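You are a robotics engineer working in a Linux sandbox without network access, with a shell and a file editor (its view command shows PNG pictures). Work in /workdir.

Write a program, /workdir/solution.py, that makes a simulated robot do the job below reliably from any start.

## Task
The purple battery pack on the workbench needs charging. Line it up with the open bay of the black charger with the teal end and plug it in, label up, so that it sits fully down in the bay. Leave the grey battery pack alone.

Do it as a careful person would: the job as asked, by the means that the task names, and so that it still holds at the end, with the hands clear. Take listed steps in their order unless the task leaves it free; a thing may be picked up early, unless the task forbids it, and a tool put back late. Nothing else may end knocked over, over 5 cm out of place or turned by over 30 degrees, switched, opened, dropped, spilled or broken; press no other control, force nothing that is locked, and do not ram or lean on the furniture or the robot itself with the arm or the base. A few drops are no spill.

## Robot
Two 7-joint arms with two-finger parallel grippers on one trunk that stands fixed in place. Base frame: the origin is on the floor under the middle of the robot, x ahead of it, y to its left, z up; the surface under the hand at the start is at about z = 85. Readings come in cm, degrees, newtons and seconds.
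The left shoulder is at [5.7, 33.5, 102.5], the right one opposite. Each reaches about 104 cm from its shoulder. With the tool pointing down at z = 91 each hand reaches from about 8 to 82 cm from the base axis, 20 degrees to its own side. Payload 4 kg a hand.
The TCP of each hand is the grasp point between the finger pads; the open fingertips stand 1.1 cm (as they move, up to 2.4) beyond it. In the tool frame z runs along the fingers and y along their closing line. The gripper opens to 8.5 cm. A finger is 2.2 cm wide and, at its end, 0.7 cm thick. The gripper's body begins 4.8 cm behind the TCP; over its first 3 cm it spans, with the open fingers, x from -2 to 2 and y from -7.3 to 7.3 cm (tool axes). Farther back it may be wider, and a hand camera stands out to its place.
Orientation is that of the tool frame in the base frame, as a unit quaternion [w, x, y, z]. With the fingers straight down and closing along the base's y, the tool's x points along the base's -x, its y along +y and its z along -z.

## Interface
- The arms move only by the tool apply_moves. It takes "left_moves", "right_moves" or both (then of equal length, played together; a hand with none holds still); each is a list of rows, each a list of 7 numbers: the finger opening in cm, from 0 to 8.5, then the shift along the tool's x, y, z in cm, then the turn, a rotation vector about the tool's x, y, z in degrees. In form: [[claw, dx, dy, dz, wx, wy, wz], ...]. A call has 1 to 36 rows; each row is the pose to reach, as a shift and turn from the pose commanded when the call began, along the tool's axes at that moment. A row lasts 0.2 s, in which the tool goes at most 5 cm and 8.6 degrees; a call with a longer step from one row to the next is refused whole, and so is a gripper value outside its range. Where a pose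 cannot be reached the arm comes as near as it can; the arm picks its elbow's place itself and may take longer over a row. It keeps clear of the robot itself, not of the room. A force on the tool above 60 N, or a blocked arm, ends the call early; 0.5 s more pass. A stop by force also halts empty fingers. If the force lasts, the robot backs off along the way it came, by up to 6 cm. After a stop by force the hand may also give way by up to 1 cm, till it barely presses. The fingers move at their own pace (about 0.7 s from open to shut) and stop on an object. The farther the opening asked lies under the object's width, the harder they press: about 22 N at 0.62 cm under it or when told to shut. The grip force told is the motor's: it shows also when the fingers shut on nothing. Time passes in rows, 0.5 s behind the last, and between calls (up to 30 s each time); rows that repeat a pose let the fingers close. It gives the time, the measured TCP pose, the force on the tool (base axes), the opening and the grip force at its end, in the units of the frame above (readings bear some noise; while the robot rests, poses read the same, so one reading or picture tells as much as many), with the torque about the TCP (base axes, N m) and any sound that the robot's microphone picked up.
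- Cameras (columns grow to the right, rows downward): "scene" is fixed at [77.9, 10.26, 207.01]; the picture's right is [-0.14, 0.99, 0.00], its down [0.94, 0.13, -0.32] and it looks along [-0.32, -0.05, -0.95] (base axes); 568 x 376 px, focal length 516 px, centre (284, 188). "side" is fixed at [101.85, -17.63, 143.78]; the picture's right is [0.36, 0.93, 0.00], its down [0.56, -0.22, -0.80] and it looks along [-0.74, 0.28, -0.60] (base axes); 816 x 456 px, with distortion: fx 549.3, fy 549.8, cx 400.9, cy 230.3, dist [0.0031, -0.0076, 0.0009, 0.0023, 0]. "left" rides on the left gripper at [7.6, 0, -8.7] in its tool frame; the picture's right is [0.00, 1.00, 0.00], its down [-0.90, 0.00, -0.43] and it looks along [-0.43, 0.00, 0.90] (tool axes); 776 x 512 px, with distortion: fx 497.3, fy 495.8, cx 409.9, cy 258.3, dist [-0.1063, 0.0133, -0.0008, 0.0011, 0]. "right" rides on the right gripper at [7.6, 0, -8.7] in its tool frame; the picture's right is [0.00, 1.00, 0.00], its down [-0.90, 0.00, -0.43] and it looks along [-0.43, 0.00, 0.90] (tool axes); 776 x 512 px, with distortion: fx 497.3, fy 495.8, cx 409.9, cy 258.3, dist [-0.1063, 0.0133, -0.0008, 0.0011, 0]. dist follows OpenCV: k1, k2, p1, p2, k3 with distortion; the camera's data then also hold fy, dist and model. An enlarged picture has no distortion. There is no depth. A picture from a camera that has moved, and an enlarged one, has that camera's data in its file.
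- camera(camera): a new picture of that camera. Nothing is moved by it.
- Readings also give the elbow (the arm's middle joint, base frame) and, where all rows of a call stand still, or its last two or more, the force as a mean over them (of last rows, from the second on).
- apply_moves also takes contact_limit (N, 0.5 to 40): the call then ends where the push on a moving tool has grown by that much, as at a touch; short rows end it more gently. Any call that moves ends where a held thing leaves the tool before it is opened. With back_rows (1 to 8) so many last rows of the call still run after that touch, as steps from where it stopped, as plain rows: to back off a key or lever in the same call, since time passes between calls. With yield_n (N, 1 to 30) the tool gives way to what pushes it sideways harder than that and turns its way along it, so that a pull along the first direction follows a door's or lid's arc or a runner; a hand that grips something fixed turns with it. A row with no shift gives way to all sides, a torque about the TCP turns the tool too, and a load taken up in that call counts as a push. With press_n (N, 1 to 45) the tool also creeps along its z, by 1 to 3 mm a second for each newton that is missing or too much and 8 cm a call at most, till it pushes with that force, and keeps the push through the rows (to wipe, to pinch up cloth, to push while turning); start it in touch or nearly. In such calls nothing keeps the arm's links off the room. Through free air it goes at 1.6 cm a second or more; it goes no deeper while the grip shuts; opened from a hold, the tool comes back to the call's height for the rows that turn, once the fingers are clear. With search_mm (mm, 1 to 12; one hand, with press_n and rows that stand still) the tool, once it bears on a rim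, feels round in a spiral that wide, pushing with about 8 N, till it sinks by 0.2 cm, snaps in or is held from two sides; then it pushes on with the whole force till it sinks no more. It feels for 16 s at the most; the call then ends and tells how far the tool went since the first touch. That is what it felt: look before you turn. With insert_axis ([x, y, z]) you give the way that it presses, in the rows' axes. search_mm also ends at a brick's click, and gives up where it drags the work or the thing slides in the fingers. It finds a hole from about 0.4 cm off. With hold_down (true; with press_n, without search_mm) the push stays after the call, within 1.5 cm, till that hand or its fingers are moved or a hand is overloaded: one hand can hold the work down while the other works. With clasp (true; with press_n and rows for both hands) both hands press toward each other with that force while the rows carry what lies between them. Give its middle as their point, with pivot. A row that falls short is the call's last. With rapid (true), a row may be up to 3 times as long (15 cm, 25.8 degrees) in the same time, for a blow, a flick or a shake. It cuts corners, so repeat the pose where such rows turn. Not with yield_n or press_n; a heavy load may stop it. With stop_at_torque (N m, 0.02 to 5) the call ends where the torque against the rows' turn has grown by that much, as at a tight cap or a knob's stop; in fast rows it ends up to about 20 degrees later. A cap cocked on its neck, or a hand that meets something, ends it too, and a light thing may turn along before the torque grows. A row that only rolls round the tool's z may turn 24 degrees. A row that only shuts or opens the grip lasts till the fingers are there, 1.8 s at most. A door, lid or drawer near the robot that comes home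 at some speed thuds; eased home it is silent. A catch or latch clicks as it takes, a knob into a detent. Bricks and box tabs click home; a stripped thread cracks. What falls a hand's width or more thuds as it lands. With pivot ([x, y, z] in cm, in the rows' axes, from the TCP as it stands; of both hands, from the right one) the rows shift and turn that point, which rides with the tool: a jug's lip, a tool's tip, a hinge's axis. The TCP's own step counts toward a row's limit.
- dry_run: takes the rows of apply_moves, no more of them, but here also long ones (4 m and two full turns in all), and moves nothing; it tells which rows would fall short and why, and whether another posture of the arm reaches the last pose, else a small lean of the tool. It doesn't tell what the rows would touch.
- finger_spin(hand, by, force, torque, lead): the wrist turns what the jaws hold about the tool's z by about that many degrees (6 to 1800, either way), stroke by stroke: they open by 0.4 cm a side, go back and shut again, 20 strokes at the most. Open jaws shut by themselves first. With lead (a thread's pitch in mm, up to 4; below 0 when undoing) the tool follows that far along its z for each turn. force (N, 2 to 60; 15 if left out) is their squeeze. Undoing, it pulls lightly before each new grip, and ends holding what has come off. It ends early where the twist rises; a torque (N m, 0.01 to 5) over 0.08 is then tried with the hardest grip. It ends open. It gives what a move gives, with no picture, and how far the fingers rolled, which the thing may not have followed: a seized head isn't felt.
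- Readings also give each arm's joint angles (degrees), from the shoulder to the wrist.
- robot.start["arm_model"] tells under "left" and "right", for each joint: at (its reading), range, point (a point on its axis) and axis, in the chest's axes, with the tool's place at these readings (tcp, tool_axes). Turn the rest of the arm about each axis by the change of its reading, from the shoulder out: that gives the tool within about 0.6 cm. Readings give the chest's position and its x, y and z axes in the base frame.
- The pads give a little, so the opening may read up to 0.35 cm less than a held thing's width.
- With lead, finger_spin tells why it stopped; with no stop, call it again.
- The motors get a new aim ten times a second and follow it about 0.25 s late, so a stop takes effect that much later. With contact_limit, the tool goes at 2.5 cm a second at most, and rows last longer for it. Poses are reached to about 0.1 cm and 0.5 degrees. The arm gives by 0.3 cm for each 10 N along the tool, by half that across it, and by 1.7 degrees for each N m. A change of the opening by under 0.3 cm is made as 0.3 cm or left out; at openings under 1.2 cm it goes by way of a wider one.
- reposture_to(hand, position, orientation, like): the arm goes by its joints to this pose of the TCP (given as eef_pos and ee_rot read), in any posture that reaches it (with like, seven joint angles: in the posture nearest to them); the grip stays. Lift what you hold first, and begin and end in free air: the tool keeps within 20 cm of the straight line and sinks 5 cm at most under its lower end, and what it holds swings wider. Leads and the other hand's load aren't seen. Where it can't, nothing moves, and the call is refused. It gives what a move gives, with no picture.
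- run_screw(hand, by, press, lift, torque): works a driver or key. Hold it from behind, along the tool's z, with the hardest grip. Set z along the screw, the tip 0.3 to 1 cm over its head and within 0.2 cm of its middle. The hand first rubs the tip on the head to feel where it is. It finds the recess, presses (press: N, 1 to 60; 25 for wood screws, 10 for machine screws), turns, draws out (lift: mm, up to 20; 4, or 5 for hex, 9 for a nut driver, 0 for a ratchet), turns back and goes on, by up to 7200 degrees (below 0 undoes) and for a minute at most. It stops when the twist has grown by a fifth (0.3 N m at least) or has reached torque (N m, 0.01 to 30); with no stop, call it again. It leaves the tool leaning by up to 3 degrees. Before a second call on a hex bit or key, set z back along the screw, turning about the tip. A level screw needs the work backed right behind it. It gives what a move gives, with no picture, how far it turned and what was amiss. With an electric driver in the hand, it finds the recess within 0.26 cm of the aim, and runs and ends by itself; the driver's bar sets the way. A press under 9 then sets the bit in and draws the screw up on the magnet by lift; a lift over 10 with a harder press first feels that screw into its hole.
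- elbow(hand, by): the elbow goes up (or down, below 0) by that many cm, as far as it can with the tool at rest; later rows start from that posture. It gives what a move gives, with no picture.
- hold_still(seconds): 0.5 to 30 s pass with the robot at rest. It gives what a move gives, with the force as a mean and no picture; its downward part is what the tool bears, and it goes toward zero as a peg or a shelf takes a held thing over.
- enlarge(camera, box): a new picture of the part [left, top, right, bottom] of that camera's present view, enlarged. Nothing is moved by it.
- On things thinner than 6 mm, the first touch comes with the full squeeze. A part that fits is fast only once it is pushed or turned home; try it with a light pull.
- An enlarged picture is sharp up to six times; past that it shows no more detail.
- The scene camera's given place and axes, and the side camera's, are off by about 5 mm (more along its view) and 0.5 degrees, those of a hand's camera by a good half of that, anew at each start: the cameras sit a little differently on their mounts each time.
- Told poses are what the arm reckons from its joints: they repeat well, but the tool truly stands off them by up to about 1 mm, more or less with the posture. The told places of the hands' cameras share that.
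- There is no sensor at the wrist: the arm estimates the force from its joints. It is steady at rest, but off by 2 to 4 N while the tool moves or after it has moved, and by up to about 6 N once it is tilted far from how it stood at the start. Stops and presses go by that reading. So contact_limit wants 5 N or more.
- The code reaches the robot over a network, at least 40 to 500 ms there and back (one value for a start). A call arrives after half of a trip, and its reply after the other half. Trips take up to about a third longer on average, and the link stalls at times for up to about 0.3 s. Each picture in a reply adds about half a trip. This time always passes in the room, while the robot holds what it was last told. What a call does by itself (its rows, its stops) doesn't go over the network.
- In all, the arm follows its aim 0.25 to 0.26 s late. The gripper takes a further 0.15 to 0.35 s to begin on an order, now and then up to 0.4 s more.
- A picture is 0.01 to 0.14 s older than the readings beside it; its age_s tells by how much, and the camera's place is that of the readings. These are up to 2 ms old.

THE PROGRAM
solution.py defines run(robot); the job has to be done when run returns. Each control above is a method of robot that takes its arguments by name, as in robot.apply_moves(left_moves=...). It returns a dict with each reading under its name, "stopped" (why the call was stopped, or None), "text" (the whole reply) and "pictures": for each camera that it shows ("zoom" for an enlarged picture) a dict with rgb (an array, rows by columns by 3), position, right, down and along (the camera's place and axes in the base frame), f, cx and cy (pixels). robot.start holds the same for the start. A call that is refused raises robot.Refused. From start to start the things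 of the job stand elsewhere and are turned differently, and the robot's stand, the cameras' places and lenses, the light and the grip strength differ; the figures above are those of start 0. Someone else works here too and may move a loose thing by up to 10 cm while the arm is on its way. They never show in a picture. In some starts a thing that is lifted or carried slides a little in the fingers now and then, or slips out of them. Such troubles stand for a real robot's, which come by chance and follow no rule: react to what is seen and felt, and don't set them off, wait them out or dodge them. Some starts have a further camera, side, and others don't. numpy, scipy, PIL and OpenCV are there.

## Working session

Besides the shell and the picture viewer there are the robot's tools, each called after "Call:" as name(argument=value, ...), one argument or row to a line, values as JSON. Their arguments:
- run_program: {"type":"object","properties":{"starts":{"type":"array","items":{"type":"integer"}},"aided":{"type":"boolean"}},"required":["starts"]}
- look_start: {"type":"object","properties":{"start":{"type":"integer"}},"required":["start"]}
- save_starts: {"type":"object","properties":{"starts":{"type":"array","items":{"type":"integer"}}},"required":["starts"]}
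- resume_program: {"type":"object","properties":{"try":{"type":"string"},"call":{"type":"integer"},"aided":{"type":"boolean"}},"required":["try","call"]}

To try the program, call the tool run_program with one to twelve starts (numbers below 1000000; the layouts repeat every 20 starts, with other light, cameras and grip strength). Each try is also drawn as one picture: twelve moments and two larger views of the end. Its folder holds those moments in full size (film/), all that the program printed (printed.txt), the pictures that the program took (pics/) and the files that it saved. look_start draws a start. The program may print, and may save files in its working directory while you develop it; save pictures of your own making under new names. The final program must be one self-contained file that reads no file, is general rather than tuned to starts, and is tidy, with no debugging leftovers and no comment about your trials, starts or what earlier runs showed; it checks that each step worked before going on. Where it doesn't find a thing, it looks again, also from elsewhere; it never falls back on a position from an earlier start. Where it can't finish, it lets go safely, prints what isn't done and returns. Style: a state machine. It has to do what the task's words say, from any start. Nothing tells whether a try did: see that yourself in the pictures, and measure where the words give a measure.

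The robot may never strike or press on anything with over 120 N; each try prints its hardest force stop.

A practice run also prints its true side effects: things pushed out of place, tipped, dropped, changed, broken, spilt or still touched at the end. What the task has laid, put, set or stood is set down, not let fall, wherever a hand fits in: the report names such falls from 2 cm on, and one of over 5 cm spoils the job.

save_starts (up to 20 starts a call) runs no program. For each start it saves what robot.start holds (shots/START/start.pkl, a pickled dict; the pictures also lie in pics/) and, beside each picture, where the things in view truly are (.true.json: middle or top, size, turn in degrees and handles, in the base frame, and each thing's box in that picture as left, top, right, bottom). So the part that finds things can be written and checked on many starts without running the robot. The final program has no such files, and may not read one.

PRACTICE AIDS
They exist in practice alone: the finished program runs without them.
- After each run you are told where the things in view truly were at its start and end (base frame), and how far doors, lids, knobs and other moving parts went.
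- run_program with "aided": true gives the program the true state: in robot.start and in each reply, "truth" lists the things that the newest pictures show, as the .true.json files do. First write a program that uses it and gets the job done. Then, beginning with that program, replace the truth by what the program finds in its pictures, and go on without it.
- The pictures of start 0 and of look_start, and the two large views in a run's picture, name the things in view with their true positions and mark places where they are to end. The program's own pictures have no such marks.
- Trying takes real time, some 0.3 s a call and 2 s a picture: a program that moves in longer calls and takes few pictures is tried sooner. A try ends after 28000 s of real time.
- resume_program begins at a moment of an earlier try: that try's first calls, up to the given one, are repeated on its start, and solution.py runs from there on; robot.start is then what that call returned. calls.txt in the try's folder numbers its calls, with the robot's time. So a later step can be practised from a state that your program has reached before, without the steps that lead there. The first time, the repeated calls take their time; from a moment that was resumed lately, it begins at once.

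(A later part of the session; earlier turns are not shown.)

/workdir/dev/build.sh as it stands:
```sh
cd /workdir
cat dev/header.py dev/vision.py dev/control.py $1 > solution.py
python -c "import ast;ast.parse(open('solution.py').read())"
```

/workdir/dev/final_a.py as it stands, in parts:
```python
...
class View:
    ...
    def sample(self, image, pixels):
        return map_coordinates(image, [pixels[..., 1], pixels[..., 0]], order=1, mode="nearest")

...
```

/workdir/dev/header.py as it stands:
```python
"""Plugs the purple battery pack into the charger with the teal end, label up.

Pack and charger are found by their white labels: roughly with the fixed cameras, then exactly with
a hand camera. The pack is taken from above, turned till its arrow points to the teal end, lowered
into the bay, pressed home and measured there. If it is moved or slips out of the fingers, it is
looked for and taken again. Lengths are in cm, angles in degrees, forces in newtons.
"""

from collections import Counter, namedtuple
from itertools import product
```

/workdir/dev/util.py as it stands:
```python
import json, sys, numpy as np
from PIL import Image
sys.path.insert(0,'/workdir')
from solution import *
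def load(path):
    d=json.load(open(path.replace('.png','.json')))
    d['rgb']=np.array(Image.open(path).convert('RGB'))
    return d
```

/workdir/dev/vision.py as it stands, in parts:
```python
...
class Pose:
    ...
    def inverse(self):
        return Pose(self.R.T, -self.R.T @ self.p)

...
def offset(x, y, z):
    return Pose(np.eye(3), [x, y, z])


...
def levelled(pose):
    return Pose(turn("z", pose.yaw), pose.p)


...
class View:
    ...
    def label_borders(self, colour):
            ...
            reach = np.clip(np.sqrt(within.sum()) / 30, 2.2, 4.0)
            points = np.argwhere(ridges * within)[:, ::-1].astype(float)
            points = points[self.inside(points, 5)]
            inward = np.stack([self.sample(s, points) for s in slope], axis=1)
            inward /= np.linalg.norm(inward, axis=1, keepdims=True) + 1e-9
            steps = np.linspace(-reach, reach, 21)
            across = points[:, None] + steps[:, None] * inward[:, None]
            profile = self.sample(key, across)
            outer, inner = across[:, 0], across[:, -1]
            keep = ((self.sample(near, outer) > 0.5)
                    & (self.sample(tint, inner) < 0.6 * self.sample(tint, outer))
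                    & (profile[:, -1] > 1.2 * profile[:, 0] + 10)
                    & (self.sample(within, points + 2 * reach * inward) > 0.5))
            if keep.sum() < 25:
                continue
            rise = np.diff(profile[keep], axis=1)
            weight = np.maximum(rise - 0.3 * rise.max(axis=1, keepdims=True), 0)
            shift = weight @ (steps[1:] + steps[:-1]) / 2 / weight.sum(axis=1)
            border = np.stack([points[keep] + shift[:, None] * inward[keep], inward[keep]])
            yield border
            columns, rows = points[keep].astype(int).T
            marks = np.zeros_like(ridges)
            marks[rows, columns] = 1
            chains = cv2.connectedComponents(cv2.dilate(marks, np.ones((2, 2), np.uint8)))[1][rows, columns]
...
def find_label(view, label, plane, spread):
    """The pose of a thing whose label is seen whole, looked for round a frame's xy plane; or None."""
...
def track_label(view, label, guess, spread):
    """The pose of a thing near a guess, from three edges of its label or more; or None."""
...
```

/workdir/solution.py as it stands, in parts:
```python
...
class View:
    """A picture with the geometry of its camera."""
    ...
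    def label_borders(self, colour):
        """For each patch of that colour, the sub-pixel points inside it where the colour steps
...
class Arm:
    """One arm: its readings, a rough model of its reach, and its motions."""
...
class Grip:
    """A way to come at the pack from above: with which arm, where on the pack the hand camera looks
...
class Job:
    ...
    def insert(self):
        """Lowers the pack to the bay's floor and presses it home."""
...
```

View /workdir/dev/m1007.png

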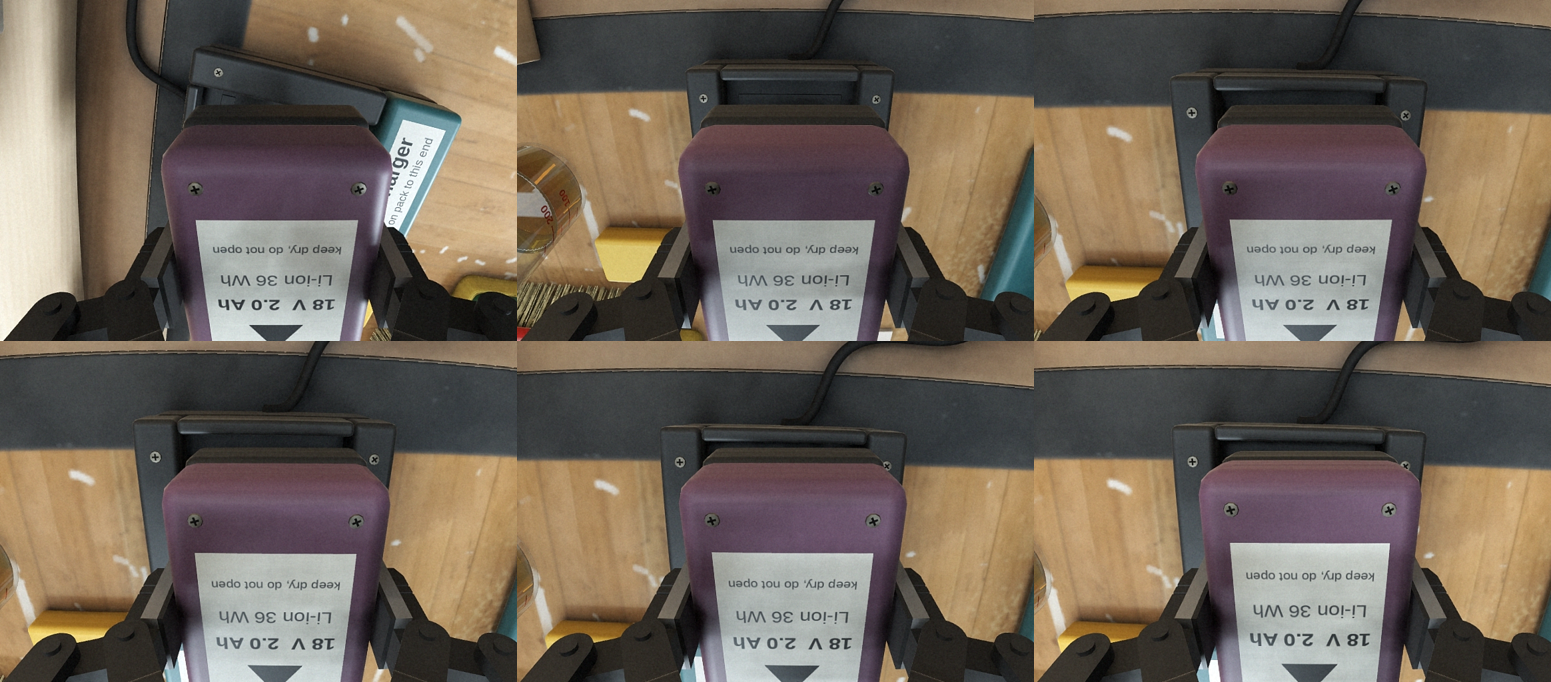

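```bash
cd /workdir && sed -n '1,/State: put_back/p' runs/029_start1007/debug.txt | cut -c1-420
```

```text
State: survey
    2.2 right  [35.95, -33.95, 120.46] -34.8 8.53 [0.5, 2.9, -1.3] [-34.2, -0.1, -31.5, 77.5, -0.2, 102.6, 147.8] E [5.3, -33.3, 144.58] None []
    4.3 left  [36.0, 34.01, 120.55] 35.2 8.53 [-0.5, 1.4, -1.7] [-11.5, -0.8, -9.1, 78.0, -0.1, 102.6, 147.3] E [5.21, 33.39, 144.59] None []
    pack [61.27  0.14 90.59] [   0.    -0.  -153.7] charger [48.9   2.72 90.94] [-0.   0.  -0.8]
State: plan
    grip right 0 10 3.3
State: sight_charger
    8.2 right  [41.83, 2.74, 113.35] -34.9 8.53 [-1.0, 1.0, -1.3] [24.9, 33.0, -44.2, 53.0, 22.7, 101.1, 85.6] E [26.8, -24.1, 138.01] None []
    9.8 right elbow 1.8 [41.91, 2.73, 113.42] -34.8 8.53 [1.7, 0.2, -1.2] [34.3, 29.3, -21.4, 53.2, 10.3, 99.0, 93.6] E [23.19, -22.0, 139.3] None []
    13.1 right  [44.92, 2.68, 107.92] -108.1 8.53 [-1.1, 1.0, -1.6] [39.3, 30.8, -6.3, 59.0, 3.5, 90.4, 27.2] E [23.0, -19.81, 138.59] None []
    16.3 right  [47.96, 2.84, 102.32] 179.2 8.53 [0.2, 0.5, -0.9] [45.8, 34.5, 10.5, 62.8, -5.9, 83.0, -37.1] E [23.1, -16.21, 137.1] None []
    charger [49.92  1.97 90.03] [-0.  -0.1  0.1]
    20.4 right  [48.9, 2.74, 102.25] -90.8 8.53 [-0.4, -0.1, -2.5] [34.6, 36.2, -10.3, 60.4, 6.0, 83.7, 45.7] E [26.7, -19.39, 136.49] None []
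    24.2 right  [49.89, 2.65, 102.4] -0.6 8.53 [0.8, 1.4, -1.6] [25.9, 39.8, -28.9, 57.4, 17.9, 86.7, 129.4] E [30.29, -21.91, 135.0] None []
    charger [50.29  2.15 90.08] [-0.  -0.   0.1]
    error [-0.09  0.01 -0.46]
State: plan
    grip right 0 0 0.1
State: approach
    27.9 right  [48.96, 2.37, 102.47] -77.1 8.53 [0.7, 0.4, -1.0] [33.1, 36.2, -12.7, 60.3, 7.4, 84.2, 58.7] E [27.0, -20.0, 136.51] None []
    31.4 right  [48.17, 2.09, 102.54] -153.9 8.53 [0.7, 1.2, -2.2] [41.5, 34.1, 3.7, 62.9, -2.0, 83.0, -12.2] E [24.0, -17.79, 137.3] None []
    33.2 right  [57.57, 0.1, 96.85] -153.4 8.53 [-0.2, 1.0, -1.4] [34.1, 45.7, 3.7, 51.6, -2.6, 82.9, -4.5] E [31.31, -16.58, 131.8] None []
    36.3 right  [62.52, -0.56, 94.03] -153.8 8.53 [-0.1, 1.8, 0.1] [31.0, 53.6, 3.8, 40.9, -3.0, 85.7, -2.3] E [35.29, -16.0, 127.37] None []
    pack [62.54 -0.36 90.33] [  -0.2    0.  -152.8]
    37.7 right  [62.48, -0.31, 94.13] -152.9 8.53 [0.0, 1.4, -1.2] [31.3, 53.4, 3.8, 41.1, -2.7, 85.4, -1.8] E [35.2, -15.91, 127.49] None []
    pack [62.54 -0.35 90.35] [  -0.3    0.1 -152.9]
State: grasp
    40.9 right  [62.52, -0.37, 89.17] -153.0 8.53 [0.3, 0.7, -2.0] [31.0, 54.9, 3.3, 47.2, -3.0, 77.9, -1.5] E [35.81, -15.7, 126.69] None []
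    between [62.53 -0.38 90.33] [  -0.     0.  -152.8]
    43.1 right  [62.54, -0.38, 89.22] -153.0 6.6 [0.9, 1.0, 0.6] [31.0, 54.8, 3.3, 47.2, -2.9, 77.9, -1.5] E [35.8, -15.78, 126.71] None []
State: lift
    held [62.5  -0.3  90.39] [  -0.1    0.2 -152.9] in grip [-0.   -0.1  -0.03] [ 0.1 -0.   0.2]
    45.4 right  [62.57, -0.36, 98.12] -153.0 6.6 [-0.9, 1.1, -5.1] [30.7, 53.5, 3.3, 33.7, -2.9, 92.8, -1.9] E [35.39, -16.18, 127.5] None []
    held [62.54 -0.31 99.28] [  -0.1    0.1 -152.9] in grip [ 0.   -0.06 -0.04] [0.1 0.1 0.2]
State: carry
    48.5 right  [42.91, 1.92, 98.22] -153.0 6.6 [-0.1, 1.7, -4.7] [45.5, 29.9, 3.8, 78.2, -2.1, 72.2, -14.5] E [21.11, -18.41, 138.9] None []
    held [42.92  1.98 99.35] [   0.    -0.3 -152.8] in grip [-0.03 -0.06 -0.07] [0.1 0.1 0.2]
    52.1 right  [42.99, 2.02, 98.24] -76.4 6.6 [0.0, 0.3, -6.0] [34.7, 30.8, -14.7, 77.9, 8.3, 72.0, 53.6] E [23.9, -21.3, 138.7] None []
    held [42.83  2.15 99.37] [  0.5  -0.2 -76.3] in grip [-0.16 -0.12 -0.07] [0.1 0.  0.1]
    55.8 right  [43.04, 2.21, 98.29] 0.2 6.6 [-0.5, 0.9, -4.1] [25.1, 34.3, -32.2, 76.3, 18.0, 74.9, 122.7] E [27.5, -23.61, 137.39] None []
    held [ 42.29   1.96 100.32] [-0.8 -1.5 -0.1] in grip [-0.76 -0.25  0.83] [-0.6 -1.8 -0.3]
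State: align
    held [ 42.32   1.97 100.29] [-1.3 -2.2 -0.4] in grip [-0.74 -0.25  0.8 ] [-1.  -2.6 -0.6]
    charger None
    off [-0.59 -0.08  3.89] 2.6
    58.3 right  [43.49, 2.3, 94.34] 0.7 6.6 [-0.3, 1.7, -4.8] [23.3, 37.7, -32.6, 78.6, 17.6, 70.3, 124.1] E [29.6, -23.49, 135.99] None []
    held [42.92  2.09 96.35] [-0.8 -1.3 -0.4] in grip [-0.66 -0.17  0.78] [-1.8 -3.9 -1. ]
    charger None
    off [ 0.02  0.04 -0.05] 1.6
    60.1 right elbow 1.6 [43.48, 2.3, 94.36] 0.7 6.6 [0.6, -0.8, -5.2] [33.3, 34.5, -14.3, 79.1, 5.9, 68.5, 133.2] E [26.1, -20.49, 137.2] None []
    61.1 right  [43.5, 2.28, 94.34] 1.2 6.6 [-0.2, -0.2, -4.6] [31.9, 34.6, -15.1, 79.1, 4.9, 68.3, 134.9] E [26.49, -20.89, 137.21] None []
    held [42.94  2.   96.37] [0.7 0.4 0.4] in grip [-0.69 -0.19  0.8 ] [-1.5 -3.1 -0.9]
    charger None
    off [ 0.03 -0.05 -0.03] 0.8
State: insert
    62.8 right  [43.49, 2.28, 94.08] 1.2 6.6 [-0.1, 1.1, -5.2] [32.0, 34.6, -15.2, 79.7, 5.2, 67.6, 134.6] E [26.49, -20.89, 137.21] stopped in row 4 (right hand): the force on the tool changed by as much as was asked; the commanded pose now lies on the row's line, as far along as the tool got []
    held [42.78  1.99 96.13] [-0.1 -3.9 -0.1] in grip [-0.83 -0.2   0.81] [-2.1 -7.1 -1.2]
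    off [-0.12 -0.05  2.63] [-0.1 -3.9 -0.2]
    64.7 right  [43.51, 2.33, 97.44] 1.2 6.6 [0.2, 1.5, -6.0] [31.9, 33.3, -15.7, 75.5, 4.9, 73.5, 134.6] E [25.79, -21.3, 137.7] None []
State: align
    held [42.83  2.03 99.45] [-0.4 -3.6 -0.1] in grip [-0.81 -0.22  0.77] [-2.2 -7.3 -1.2]
    charger None
    off [-0.08 -0.01  3.05] 3.6
    66.6 right  [43.47, 2.33, 94.35] 1.1 6.6 [-0.3, 1.0, -4.4] [30.1, 36.6, -16.6, 76.2, 3.4, 71.9, 136.3] E [27.89, -21.02, 136.41] None []
    held [42.95  2.05 96.39] [-0.3 -0.8 -0.2] in grip [-0.77 -0.18  0.77] [-2.6 -7.8 -1.3]
    charger None
    off [ 0.05  0.01 -0.01] 0.9
State: insert
    68.4 right  [43.46, 2.38, 94.03] 1.2 6.6 [0.5, 1.4, -2.7] [29.9, 36.8, -16.8, 76.6, 3.5, 71.2, 136.3] E [27.98, -21.0, 136.31] stopped in row 4 (right hand): the force on the tool changed by as much as was asked; the commanded pose now lies on the row's line, as far along as the tool got []
    held [43.04  2.35 95.21] [ 2.7 -0.5  0.9] in grip [-0.55  0.03 -0.08] [-0.  -7.4 -0.3]
    off [0.14 0.3  1.71] [ 2.7 -0.5  0.8]
    70.5 right  [43.45, 2.37, 98.15] 1.2 6.6 [0.5, 2.0, -5.1] [29.9, 35.2, -17.4, 71.4, 3.2, 78.3, 136.0] E [27.18, -21.5, 136.99] None []
State: put_back
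```

```bash
cd /workdir && ls runs/029_start1007/pics | grep "right.png" | tr '\n' ' '; cat > dev/t_held.py <<'EOF'
import sys; sys.path.insert(0,'/workdir/dev')
from util import *
import solution
def draw(path, guess_in_cam=None):
    v=View(load(path)); im=v.rgb.astype(np.uint8).copy()
    bs=list(v.label_borders('purple'))
    for b in bs[:1]:
        for p in b[0]: im[int(round(p[1])),int(round(p[0]))]=(255,0,0)
    print(path,[b.shape[1] for b in bs])
    return im
ims=[draw(f'runs/029_start1007/pics/{n}_right.png') for n in sys.argv[1:]]
Image.fromarray(np.hstack([i[250:,200:650] for i in ims])).resize((int(450*len(ims)*1.7),int(262*1.7)),Image.NEAREST).save('dev/m.png')
EOF
```

```text
000_right.png 010_right.png 014_right.png 020_right.png 023_right.png 025_right.png 028_right.png 030_right.png 033_right.png 035_right.png 038_right.png 039_right.png 041_right.png 045_right.png 047_right.png 049_right.png 052_right.png 054_right.png 072_right.png 076_right.png 081_right.png 083_right.png 085_right.png 088_right.png 090_right.png 092_right.png 095_right.png 096_right.png 098_right.png 100_right.png 106_right.png 108_right.png 
```

```bash
cd /workdir && python dev/t_held.py 035 038
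```

```text
runs/029_start1007/pics/035_right.png [993, 283, 612]
runs/029_start1007/pics/038_right.png [728, 520, 94]
```

View /workdir/dev/m.png

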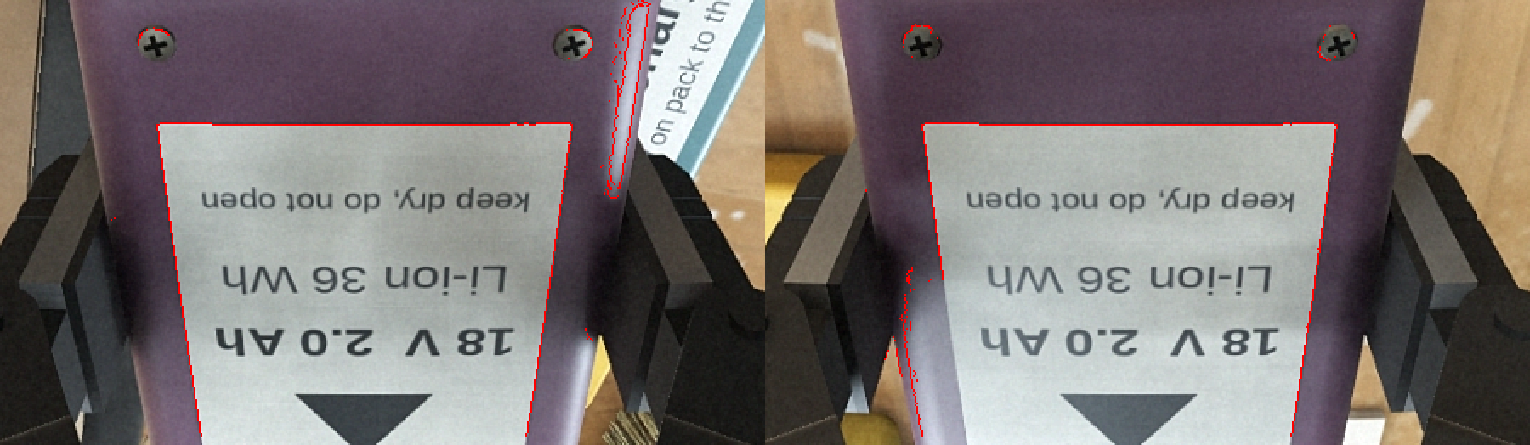

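```bash
cd /workdir && nproc && ls runs/*/pics/*.png | wc -l && cat > dev/t_glare.py <<'EOF'
import sys; sys.path.insert(0,'/workdir/dev')
from util import *
def feats(path):
    v=View(load(path)); key=np.ascontiguousarray(v.rgb[...,1])
    b=next(v.label_borders('purple'))
    p,n=b
    s=lambda d:v.sample(key,p+d*n)
    sm=cv2.GaussianBlur(key,(0,0),0.9); t=lambda d:v.sample(sm,p+d*n)
    return p,(t(8)-t(-8))/(t(3)-t(-3)),(t(8)-t(-8))/(t(4)-t(-4)),s(4),v.sample(v.tints['purple'],p+4*n)
np.set_printoptions(precision=2,suppress=True)
p,a,b,c,d=feats('runs/029_start1007/pics/038_right.png')
g=(p[:,0]<300)&(p[:,1]>400)
lab=(p[:,1]>318)&~g
q=[0,5,25,50,75,95,100]
for nm,m in (('glare',g),('label',lab)):
    print(nm,m.sum(),*[np.percentile(x[m],q) for x in (a,b,c,d)],sep='\n  ')
p,a,b,c,d=feats('runs/029_start1007/pics/035_right.png')
g=(p[:,0]>553)&(p[:,1]<370)
print('rim',g.sum(),*[np.percentile(x[g],q) for x in (a,b,c,d)],sep='\n  ')
EOF
python dev/t_glare.py; grep -H "in grip" runs/*/debug.txt | python -c "
import sys,re
for l in sys.stdin:
    m=re.search(r'in grip \[ ?([-\d.]+) +([-\d.]+) +([-\d.]+)',l)
    if m:
        x,y,z=map(float,m.groups())
        if z>0.3 or abs(x)>0.4 or abs(y)>0.3: print(l.split('/')[1],x,y,z)
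" | awk '{c[$1]++; l[$1]=$0} END{for(k in c) print c[k], l[k]}' | sort -k2
```

```text
2
4020
glare
  148
  [-1.31 -0.41  0.49  1.24  2.02  2.35  2.54]
  [-1.93 -0.45  0.47  1.15  1.6   1.84  1.95]
  [ 59.81  66.46  99.58 151.26 171.52 195.95 202.72]
  [-0.06 -0.05  0.03  0.04  0.05  0.08  0.09]
label
  523
  [0.93 0.97 0.99 1.01 1.03 1.12 1.35]
  [0.93 0.97 0.99 1.01 1.03 1.09 1.31]
  [ 98.85 163.73 171.01 183.87 188.85 212.77 218.65]
  [-0.04 -0.04 -0.03 -0.03 -0.03 -0.02 -0.02]
rim
  312
  [-1.65 -1.25  0.9   1.32  1.66  2.39  2.64]
  [-2.24 -1.57  0.81  1.12  1.35  1.83  1.94]
  [ 84.33 103.78 153.77 177.94 191.97 201.44 205.39]
  [0.02 0.02 0.03 0.04 0.05 0.08 0.1 ]
1 007_start101 0.05 0.32 -0.07
13 007_start106 0.28 0.53 -1.58
4 007_start109 0.26 0.35 -0.03
1 011_start12 0.05 0.32 -3.23
1 015_start3 1.57 -0.01 -3.17
8 029_start1007 -0.55 0.03 -0.08
```

```bash
cd /workdir && cp solution.py dev/old_solution.py && python - <<'EOF'
def sub(path, old, new):
    t = open(path).read()
    assert t.count(old) == 1, (path, old, t.count(old))
    open(path, "w").write(t.replace(old, new))
sub("dev/vision.py", """            outer, inner = across[:, 0], across[:, -1]
            keep = ((self.sample(near, outer) > 0.5)
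                    & (self.sample(tint, inner) < 0.6 * self.sample(tint, outer))
                    & (profile[:, -1] > 1.2 * profile[:, 0] + 10)
                    & (self.sample(within, points + 2 * reach * inward) > 0.5))
            if keep.sum() < 25:
                continue
""", """            outer, inner = self.sample(tint, across[:, 0]), self.sample(tint, across[:, -1])
            farther_out, farther_in = points - 2 * reach * inward, points + 2 * reach * inward
            keep = ((self.sample(near, across[:, 0]) > 0.5) & (self.sample(within, farther_in) > 0.5)
                    & (inner < 0.6 * outer) & (profile[:, -1] > 1.2 * profile[:, 0] + 10))
            if keep.sum() >= 25 and reach > 3.5:
                # Glare is told from the label by its softer rim and the tint that it keeps.
                wide_rise = self.sample(smooth, farther_in) - self.sample(smooth, farther_out)
                white = np.percentile(inner[keep], 25)
                keep &= wide_rise < 1.3 * (profile[:, -1] - profile[:, 0])
                keep &= inner - white < 0.25 * (outer - white)
            if keep.sum() < 25:
                continue
""")
EOF
sh dev/build.sh; python dev/t_held.py 035 038
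cat > dev/t_reg.py <<'EOF'
import sys,glob,json,pickle,os
os.environ['OMP_NUM_THREADS']='1'
sys.path[:0]=['/workdir','/workdir/dev']
import numpy as np, cv2
cv2.setNumThreads(1)
from PIL import Image
from multiprocessing import Pool
import importlib
M=importlib.import_module(sys.argv[1])
class R: pass
r=R(); r.start=pickle.load(open('shots/0/start.pkl','rb'))
mount=M.Arm(r,'right').mount
def one(path):
    d=json.load(open(path.replace('.png','.json'))); d['rgb']=np.array(Image.open(path).convert('RGB'))
    v=M.View(d); hand='left' in path[-9:] or 'right' in path[-10:]
    out={}
    out['pack']=M.find_label(v,M.PACK,M.offset(0,0,90.4),M.FREE if hand else M.LEVEL)
    out['charger']=M.find_label(v,M.CHARGER,M.offset(0,0,90.5),M.STANDING if hand else M.LEVEL)
    if hand and v.masks['purple'][300:].mean()>0.05:
        tool=v.pose*mount.inverse()
        for h in (0,180):
            g=tool*M.Grip(None,h,0).tool.inverse(); g=M.levelled(g)
            p=M.track_label(v,M.PACK,g,M.PINCHED)
            out[f'held{h}']=p
    return path,{k:None if p is None else (p.R,p.p) for k,p in out.items()}
if __name__=='__main__':
    paths=[p for p in sorted(glob.glob('runs/0*/pics/*.png')) if int(p[5:8])>=7 and int(p[5:8])<=29 and '000_' not in p and 'zoom' not in p]
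    paths=[p for p in paths if int(p[5:8]) in (7,8,9,20,23,24,27,28,29) or hash(p)==0]
    print(len(paths),flush=True)
    with Pool(2) as P: res=dict(P.map(one,paths,chunksize=10))
    pickle.dump(res,open(sys.argv[2],'wb'))
EOF
(time python dev/t_reg.py old_solution dev/reg_old.pkl) 2>&1 | tail -5
```

```text
runs/029_start1007/pics/035_right.png [667, 612]
runs/029_start1007/pics/038_right.png [599, 519]
1144

real	1m49.059s
user	3m29.176s
sys	0m5.727s
```

View /workdir/dev/m.png

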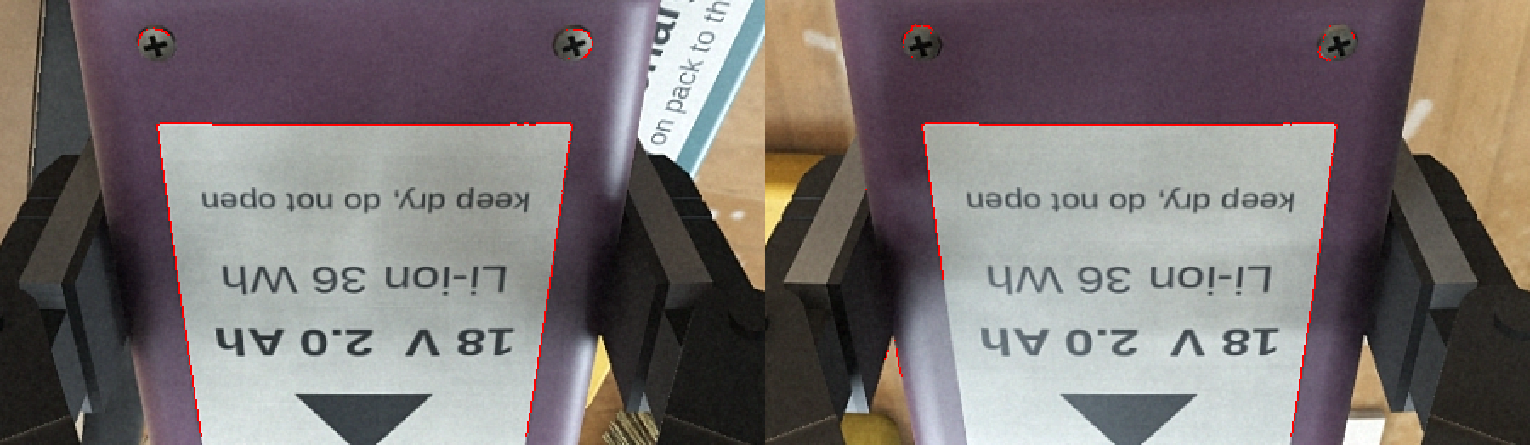

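```bash
cd /workdir && sed -i '/hash(p)==0/d' dev/t_reg.py && sed -i 's/int(p\[5:8\])>=7 and int(p\[5:8\])<=29/int(p[5:8])>=1 and int(p[5:8])<=29/' dev/t_reg.py && cat > dev/t_cmp.py <<'EOF'
import pickle,sys,numpy as np,collections
from scipy.spatial.transform import Rotation
a,b=(pickle.load(open(f,'rb')) for f in sys.argv[1:3])
c=collections.Counter(); rows=[]
for p in a:
    for k in a[p]:
        x,y=a[p][k],b[p][k]
        if x is None and y is None: continue
        if x is None: c[k,'gained']+=1; rows.append(f'{p[5:]} {k} gained {y[1].round(1)}')
        elif y is None: c[k,'lost']+=1; rows.append(f'{p[5:]} {k} LOST {x[1].round(1)}')
        else:
            d=np.linalg.norm(x[1]-y[1]); an=np.degrees(Rotation.from_matrix(x[0].T@y[0]).magnitude())
            if d>0.08 or an>1: c[k,'diff']+=1; rows.append(f'{p[5:]} {k} diff {d:.2f} {an:.1f} {x[1].round(2)} {y[1].round(2)}')
            else: c[k,'same']+=1
print(sorted(c.items())); print('\n'.join(rows[:int(sys.argv[3])]))
EOF
python dev/t_reg.py old_solution dev/reg_old.pkl
```

```text
3528
```

```bash
cd /workdir && python dev/t_reg.py solution dev/reg_new.pkl && python dev/t_cmp.py dev/reg_old.pkl dev/reg_new.pkl 90
```

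```text
3528
[(('charger', 'gained'), 3), (('charger', 'lost'), 25), (('charger', 'same'), 1408), (('held0', 'diff'), 40), (('held0', 'same'), 1243), (('held180', 'diff'), 37), (('held180', 'same'), 1251), (('pack', 'gained'), 1), (('pack', 'lost'), 2), (('pack', 'same'), 1409)]
002_start0/pics/016_right.png charger gained [55.4  2.2 90.9]
005_start116/pics/006_scene.png charger LOST [55.6 -2.7 91. ]
007_start101/pics/059_right.png charger LOST [55.1 -2.7 90.6]
007_start111/pics/034_right.png held0 diff 0.94 2.9 [47.44 -3.32 98.68] [47.9  -3.09 97.89]
007_start111/pics/034_right.png held180 diff 0.98 2.9 [48.28 -3.33 98.72] [48.74 -3.09 97.89]
007_start111/pics/035_right.png held0 diff 0.96 2.6 [47.43 -3.32 98.72] [47.9  -3.08 97.92]
007_start111/pics/035_right.png held180 diff 0.99 2.6 [48.26 -3.33 98.75] [48.74 -3.08 97.91]
007_start111/pics/078_right.png held0 diff 0.96 2.9 [47.46 -3.24 98.64] [47.92 -3.01 97.83]
007_start111/pics/078_right.png held180 diff 0.99 2.9 [48.3  -3.25 98.67] [48.76 -3.01 97.83]
007_start111/pics/079_right.png held0 diff 0.95 3.0 [47.46 -3.24 98.65] [47.93 -3.01 97.85]
007_start111/pics/079_right.png held180 diff 0.99 3.0 [48.3  -3.25 98.68] [48.77 -3.01 97.84]
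007_start111/pics/117_right.png held0 diff 0.87 4.8 [47.41 -3.21 98.68] [47.81 -3.01 97.93]
007_start111/pics/117_right.png held180 diff 0.93 4.8 [48.25 -3.24 98.75] [48.65 -3.02 97.93]
007_start111/pics/118_right.png held0 diff 0.88 4.6 [47.44 -3.23 98.76] [47.84 -3.02 98.  ]
007_start111/pics/118_right.png held180 diff 0.94 4.6 [48.28 -3.25 98.82] [48.68 -3.02 98.  ]
007_start111/pics/154_right.png held0 diff 0.94 3.1 [47.29 -3.25 98.66] [47.73 -3.02 97.87]
007_start111/pics/154_right.png held180 diff 0.97 3.1 [48.12 -3.26 98.7 ] [48.57 -3.01 97.87]
007_start111/pics/155_right.png held0 diff 0.93 3.4 [47.3  -3.24 98.67] [47.73 -3.01 97.88]
007_start111/pics/155_right.png held180 diff 0.97 3.3 [48.13 -3.25 98.71] [48.57 -3.01 97.88]
007_start111/pics/191_right.png held0 diff 0.93 3.2 [47.4  -3.2  98.67] [47.84 -2.97 97.89]
007_start111/pics/191_right.png held180 diff 0.97 3.2 [48.23 -3.21 98.71] [48.68 -2.97 97.89]
007_start111/pics/192_right.png held0 diff 0.90 3.9 [47.43 -3.19 98.67] [47.84 -2.97 97.9 ]
007_start111/pics/192_right.png held180 diff 0.95 3.9 [48.26 -3.21 98.72] [48.68 -2.97 97.9 ]
007_start111/pics/226_right.png held0 diff 0.94 3.1 [47.36 -3.23 98.69] [47.82 -3.   97.9 ]
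007_start111/pics/226_right.png held180 diff 0.98 3.0 [48.19 -3.25 98.73] [48.66 -3.   97.91]
007_start111/pics/227_right.png held0 diff 0.94 3.1 [47.36 -3.22 98.7 ] [47.82 -2.99 97.92]
007_start111/pics/227_right.png held180 diff 0.98 3.1 [48.2  -3.24 98.75] [48.66 -2.99 97.92]
007_start111/pics/261_right.png held0 diff 0.88 4.8 [47.48 -3.17 98.67] [47.87 -2.96 97.91]
007_start111/pics/261_right.png held180 diff 0.94 4.8 [48.31 -3.19 98.73] [48.71 -2.97 97.91]
007_start111/pics/262_right.png held0 diff 0.92 4.0 [47.46 -3.19 98.71] [47.88 -2.97 97.93]
007_start111/pics/262_right.png held180 diff 0.96 3.9 [48.29 -3.2  98.76] [48.72 -2.97 97.93]
007_start111/pics/296_right.png held0 diff 0.94 3.4 [47.38 -3.17 98.71] [47.82 -2.94 97.91]
007_start111/pics/296_right.png held180 diff 0.98 3.4 [48.21 -3.18 98.75] [48.66 -2.94 97.92]
007_start111/pics/297_right.png held0 diff 0.86 4.7 [47.45 -3.15 98.67] [47.84 -2.94 97.92]
007_start111/pics/297_right.png held180 diff 0.92 4.7 [48.29 -3.16 98.73] [48.68 -2.94 97.93]
007_start111/pics/330_right.png held0 diff 0.93 3.4 [47.37 -3.13 98.8 ] [47.8  -2.92 98.02]
007_start111/pics/330_right.png held180 diff 0.97 3.3 [48.2  -3.14 98.84] [48.64 -2.91 98.01]
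007_start111/pics/331_right.png held0 diff 0.93 3.2 [47.36 -3.14 98.81] [47.8  -2.92 98.02]
007_start111/pics/331_right.png held180 diff 0.97 3.2 [48.2  -3.15 98.85] [48.64 -2.92 98.01]
007_start111/pics/364_right.png held0 diff 0.92 3.5 [47.37 -3.21 98.69] [47.8  -2.99 97.92]
007_start111/pics/364_right.png held180 diff 0.96 3.5 [48.21 -3.23 98.74] [48.64 -3.   97.91]
007_start111/pics/365_right.png held0 diff 0.93 3.2 [47.36 -3.22 98.7 ] [47.8  -2.99 97.92]
007_start111/pics/365_right.png held180 diff 0.97 3.2 [48.2  -3.24 98.74] [48.64 -3.   97.91]
007_start111/pics/398_right.png held0 diff 0.87 4.8 [47.5  -3.17 98.74] [47.88 -2.97 97.99]
007_start111/pics/398_right.png held180 diff 0.93 4.8 [48.33 -3.19 98.8 ] [48.72 -2.97 97.98]
007_start111/pics/399_right.png held0 diff 0.91 4.0 [47.46 -3.19 98.78] [47.88 -2.97 98.  ]
007_start111/pics/399_right.png held180 diff 0.96 4.0 [48.3  -3.2  98.83] [48.72 -2.97 98.  ]
007_start111/pics/432_right.png held0 diff 0.90 4.3 [47.45 -3.12 98.67] [47.86 -2.91 97.9 ]
007_start111/pics/432_right.png held180 diff 0.95 4.3 [48.29 -3.13 98.73] [48.7  -2.91 97.9 ]
007_start111/pics/433_right.png held0 diff 0.93 3.4 [47.42 -3.12 98.69] [47.86 -2.9  97.9 ]
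007_start111/pics/433_right.png held180 diff 0.97 3.4 [48.26 -3.14 98.73] [48.7 -2.9 97.9]
007_start116/pics/006_scene.png charger LOST [55.5 -2.7 91. ]
007_start116/pics/025_right.png charger LOST [54.9 -3.2 90.1]
007_start116/pics/041_right.png charger LOST [54.9 -3.2 90.1]
009_start200/pics/130_right.png charger gained [55.1  1.8 90.7]
009_start200/pics/147_right.png charger LOST [55.2  1.8 90.7]
009_start208/pics/051_right.png held0 diff 1.17 0.3 [45.07 -2.92 98.43] [43.91 -2.92 98.43]
009_start208/pics/053_right.png held0 diff 1.16 0.3 [45.06 -2.92 98.42] [43.9  -2.93 98.42]
009_start208/pics/055_right.png held0 diff 1.15 0.1 [45.11 -2.92 96.76] [43.96 -2.92 96.76]
009_start212/pics/050_right.png charger LOST [55.7 -3.  90.2]
009_start215/pics/055_right.png charger LOST [55.2 -7.9 90.5]
009_start218/pics/052_right.png charger LOST [50.5 -3.5 90.1]
009_start218/pics/054_right.png charger LOST [50.5 -3.5 90.1]
011_start0/pics/023_right.png pack gained [71.3  3.4 91. ]
011_start0/pics/034_left.png pack LOST [71.   4.  90.3]
014_start7/pics/109_left.png pack LOST [64.7  2.3 90.1]
018_start14/pics/191_right.png charger LOST [55.1 -8.2 90. ]
018_start7/pics/289_left.png charger LOST [50.3  1.8 90. ]
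020_start302/pics/004_scene.png charger LOST [55.5 -3.3 91. ]
020_start316/pics/005_scene.png charger LOST [55.1 -2.2 90.6]
020_start316/pics/021_scene.png charger LOST [55.1 -2.2 90.6]
020_start316/pics/022_scene.png charger LOST [55.1 -2.2 90.6]
020_start316/pics/023_scene.png charger LOST [55.1 -2.2 90.6]
020_start316/pics/024_scene.png charger LOST [55.1 -2.2 90.6]
020_start316/pics/025_scene.png charger LOST [55.1 -2.2 90.6]
020_start316/pics/026_scene.png charger LOST [55.1 -2.2 90.6]
021_start302/pics/004_scene.png charger LOST [55.5 -3.3 91. ]
021_start316/pics/005_scene.png charger LOST [55.1 -2.2 90.6]
023_start307/pics/067_right.png charger LOST [50.   2.3 90.7]
024_start313/pics/028_right.png charger gained [55.4 -2.8 90.4]
027_start1016/pics/047_right.png charger LOST [55.9 -3.  89.8]
028_start1007/pics/039_right.png held0 diff 1.10 1.7 [42.45  2.   99.89] [43.01  2.28 98.98]
028_start1007/pics/039_right.png held180 diff 1.12 1.7 [43.29  2.   99.91] [43.85  2.28 98.98]
028_start1007/pics/040_right.png held0 diff 1.07 2.5 [42.49  2.01 99.88] [43.02  2.28 98.99]
028_start1007/pics/040_right.png held180 diff 1.10 2.5 [43.33  2.   99.91] [43.86  2.28 98.99]
028_start1007/pics/042_right.png held0 diff 0.95 4.5 [43.15  2.15 95.92] [43.52  2.42 95.09]
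028_start1007/pics/042_right.png held180 diff 1.01 4.5 [43.98  2.15 95.93] [44.36  2.44 95.04]
028_start1007/pics/044_right.png held0 diff 0.10 3.2 [43.3   2.34 94.87] [43.3   2.35 94.77]
028_start1007/pics/044_right.png held180 diff 0.15 3.2 [44.14  2.34 94.91] [44.14  2.37 94.77]
028_start1007/pics/047_right.png held0 diff 0.96 4.8 [42.98  2.15 98.92] [43.35  2.41 98.07]
```

```bash
cd /workdir && python dev/t_cmp.py dev/reg_old.pkl dev/reg_new.pkl 200 | grep -v "007_start111\|charger\|start1007" | tail -12; cat > dev/t_show.py <<'EOF'
import sys; sys.path[:0]=['/workdir/dev','/workdir']
import json,numpy as np
from PIL import Image
import solution as N, old_solution as O
def load(path):
    d=json.load(open(path.replace('.png','.json'))); d['rgb']=np.array(Image.open(path).convert('RGB')); return d
ims=[]
for path in sys.argv[1:]:
    d=load('runs/'+path); im=d['rgb'].copy()
    for M,c in ((O,(255,0,0)),(N,(0,255,0))):
        for b in M.View(d).label_borders('purple'):
            for p in b[0]: im[int(round(p[1])),int(round(p[0]))]=c
    ims.append(im)
while len(ims)%2: ims.append(ims[0]*0)
Image.fromarray(np.vstack([np.hstack(ims[i:i+2]) for i in range(0,len(ims),2)])).save('dev/m.png')
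EOF
python dev/t_show.py 009_start208/pics/051_right.png 011_start0/pics/034_left.png 014_start7/pics/109_left.png 007_start111/pics/034_right.png
```

```text
009_start208/pics/051_right.png held0 diff 1.17 0.3 [45.07 -2.92 98.43] [43.91 -2.92 98.43]
009_start208/pics/053_right.png held0 diff 1.16 0.3 [45.06 -2.92 98.42] [43.9  -2.93 98.42]
009_start208/pics/055_right.png held0 diff 1.15 0.1 [45.11 -2.92 96.76] [43.96 -2.92 96.76]
011_start0/pics/023_right.png pack gained [71.3  3.4 91. ]
011_start0/pics/034_left.png pack LOST [71.   4.  90.3]
014_start7/pics/109_left.png pack LOST [64.7  2.3 90.1]
```

View /workdir/dev/m.png

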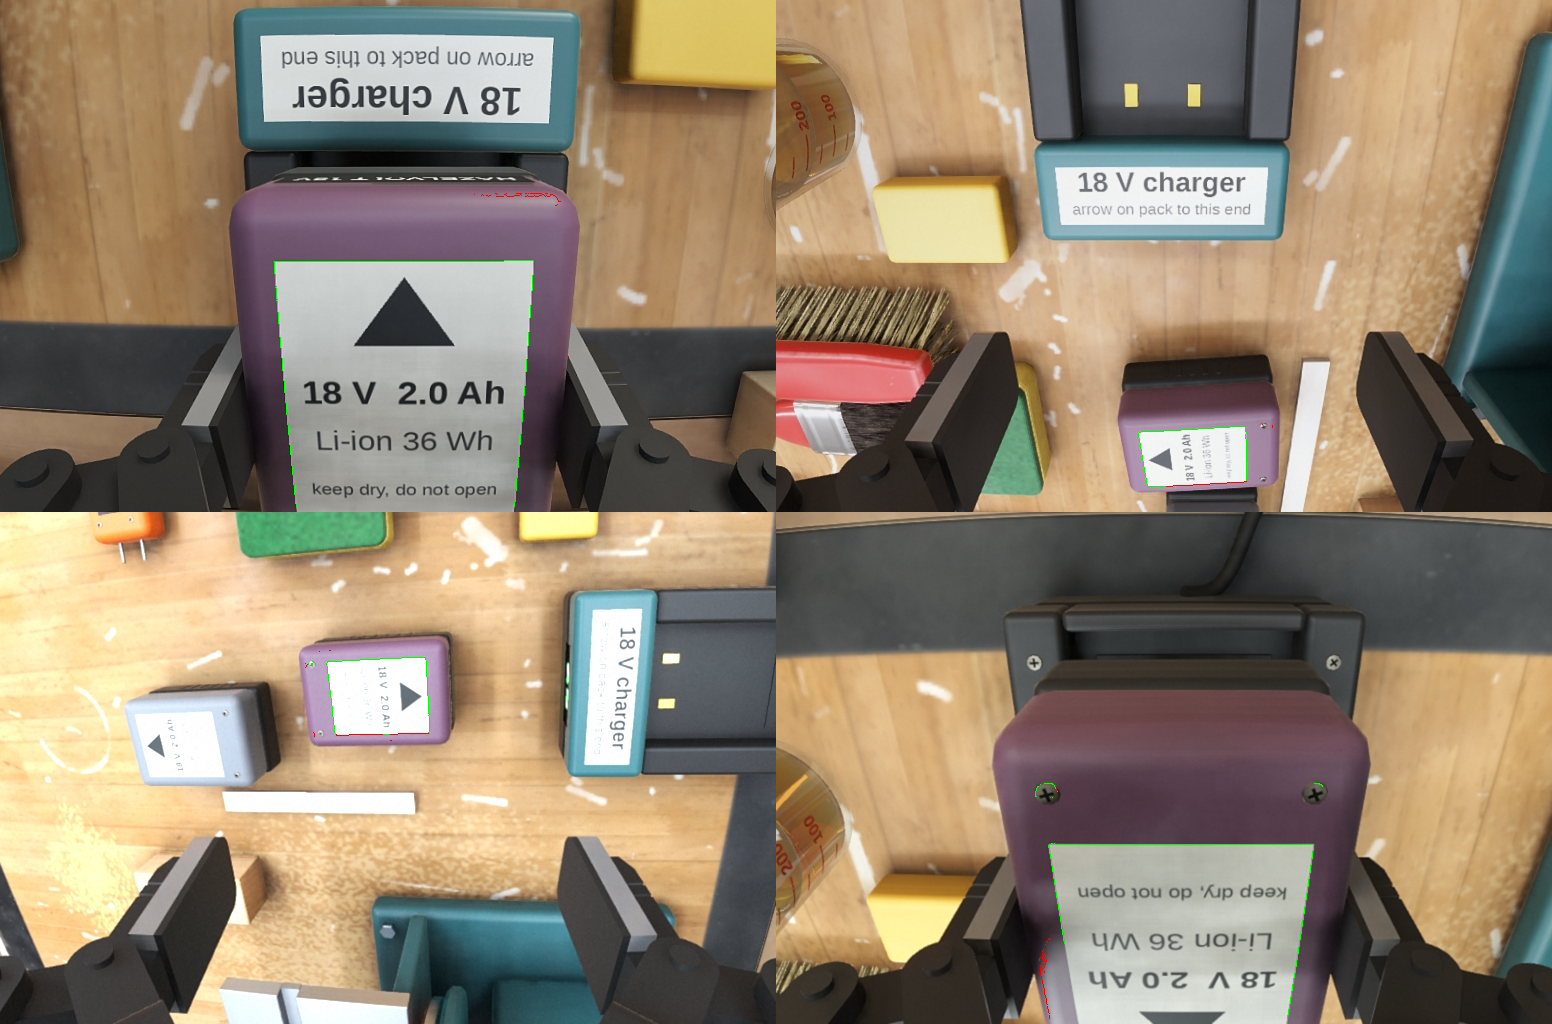

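```bash
cd /workdir && python - <<'EOF'
def sub(path, old, new):
    t = open(path).read()
    assert t.count(old) == 1, (path, old, t.count(old))
    open(path, "w").write(t.replace(old, new))
sub("dev/vision.py", """            farther_out, farther_in = points - 2 * reach * inward, points + 2 * reach * inward
            keep = ((self.sample(near, across[:, 0]) > 0.5) & (self.sample(within, farther_in) > 0.5)
                    & (inner < 0.6 * outer) & (profile[:, -1] > 1.2 * profile[:, 0] + 10))
            if keep.sum() >= 25 and reach > 3.5:
                # Glare is told from the label by its softer rim and the tint that it keeps.
                wide_rise = self.sample(smooth, farther_in) - self.sample(smooth, farther_out)
                white = np.percentile(inner[keep], 25)
                keep &= wide_rise < 1.3 * (profile[:, -1] - profile[:, 0])
                keep &= inner - white < 0.25 * (outer - white)
""", """            dark, light, beyond = profile[:, 0], profile[:, -1], points + 2 * reach * inward
            keep = ((self.sample(near, across[:, 0]) > 0.5) & (self.sample(within, beyond) > 0.5)
                    & (inner < 0.6 * outer) & (light > 1.2 * dark + 10))
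            if colour == "purple" and reach > 3.5 and keep.any():
                # Unlike the label, glare on the glossy pack has a soft rim and keeps some tint.
                white = np.percentile(inner[keep], 25)
                keep &= self.sample(smooth, beyond) - light < 0.2 * (light - dark)
                keep &= inner - white < 0.25 * (outer - white)
""")
EOF
sh dev/build.sh; python dev/t_reg.py solution dev/reg_new.pkl && python dev/t_cmp.py dev/reg_old.pkl dev/reg_new.pkl 300 | grep -v "held180" | awk '!/007_start111/ || n++<2'; python dev/t_show.py 009_start208/pics/051_right.png 011_start0/pics/034_left.png 029_start1007/pics/038_right.png 007_start111/pics/034_right.png
```

```text
3528
007_start111/pics/034_right.png held0 diff 0.94 2.9 [47.44 -3.32 98.68] [47.9  -3.09 97.89]
007_start111/pics/035_right.png held0 diff 0.96 2.6 [47.43 -3.32 98.72] [47.9  -3.08 97.92]
009_start208/pics/051_right.png held0 diff 1.17 0.3 [45.07 -2.92 98.43] [43.91 -2.92 98.43]
009_start208/pics/053_right.png held0 diff 1.16 0.3 [45.06 -2.92 98.42] [43.9  -2.93 98.42]
009_start208/pics/055_right.png held0 diff 1.15 0.1 [45.11 -2.92 96.76] [43.96 -2.92 96.76]
011_start0/pics/023_right.png pack gained [71.3  3.4 91. ]
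028_start1007/pics/039_right.png held0 diff 1.10 1.7 [42.45  2.   99.89] [43.01  2.28 98.98]
028_start1007/pics/040_right.png held0 diff 1.07 2.5 [42.49  2.01 99.88] [43.02  2.28 98.99]
028_start1007/pics/042_right.png held0 diff 0.95 4.5 [43.15  2.15 95.92] [43.52  2.42 95.09]
028_start1007/pics/044_right.png held0 diff 0.10 3.2 [43.3   2.34 94.87] [43.3   2.35 94.77]
028_start1007/pics/047_right.png held0 diff 0.96 4.8 [42.98  2.15 98.92] [43.35  2.41 98.07]
028_start1007/pics/049_right.png held0 diff 0.95 4.5 [43.01  2.08 95.98] [43.3   2.35 95.11]
029_start1007/pics/038_right.png held0 diff 1.08 1.8 [42.47  2.05 99.9 ] [43.01  2.32 99.  ]
029_start1007/pics/039_right.png held0 diff 1.09 1.7 [42.47  2.04 99.89] [43.    2.31 98.98]
029_start1007/pics/041_right.png held0 diff 0.98 3.7 [43.08  2.18 95.93] [43.49  2.43 95.08]
029_start1007/pics/045_right.png held0 diff 1.02 2.5 [43.09  2.1  95.94] [43.52  2.39 95.07]
029_start1007/pics/047_right.png held0 diff 0.98 4.5 [42.95  2.11 95.7 ] [43.33  2.37 94.84]
029_start1007/pics/049_right.png held0 diff 1.04 2.9 [42.95  2.12 99.05] [43.37  2.41 98.14]
029_start1007/pics/052_right.png held0 diff 0.97 4.4 [43.07  2.16 95.96] [43.39  2.42 95.09]
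```

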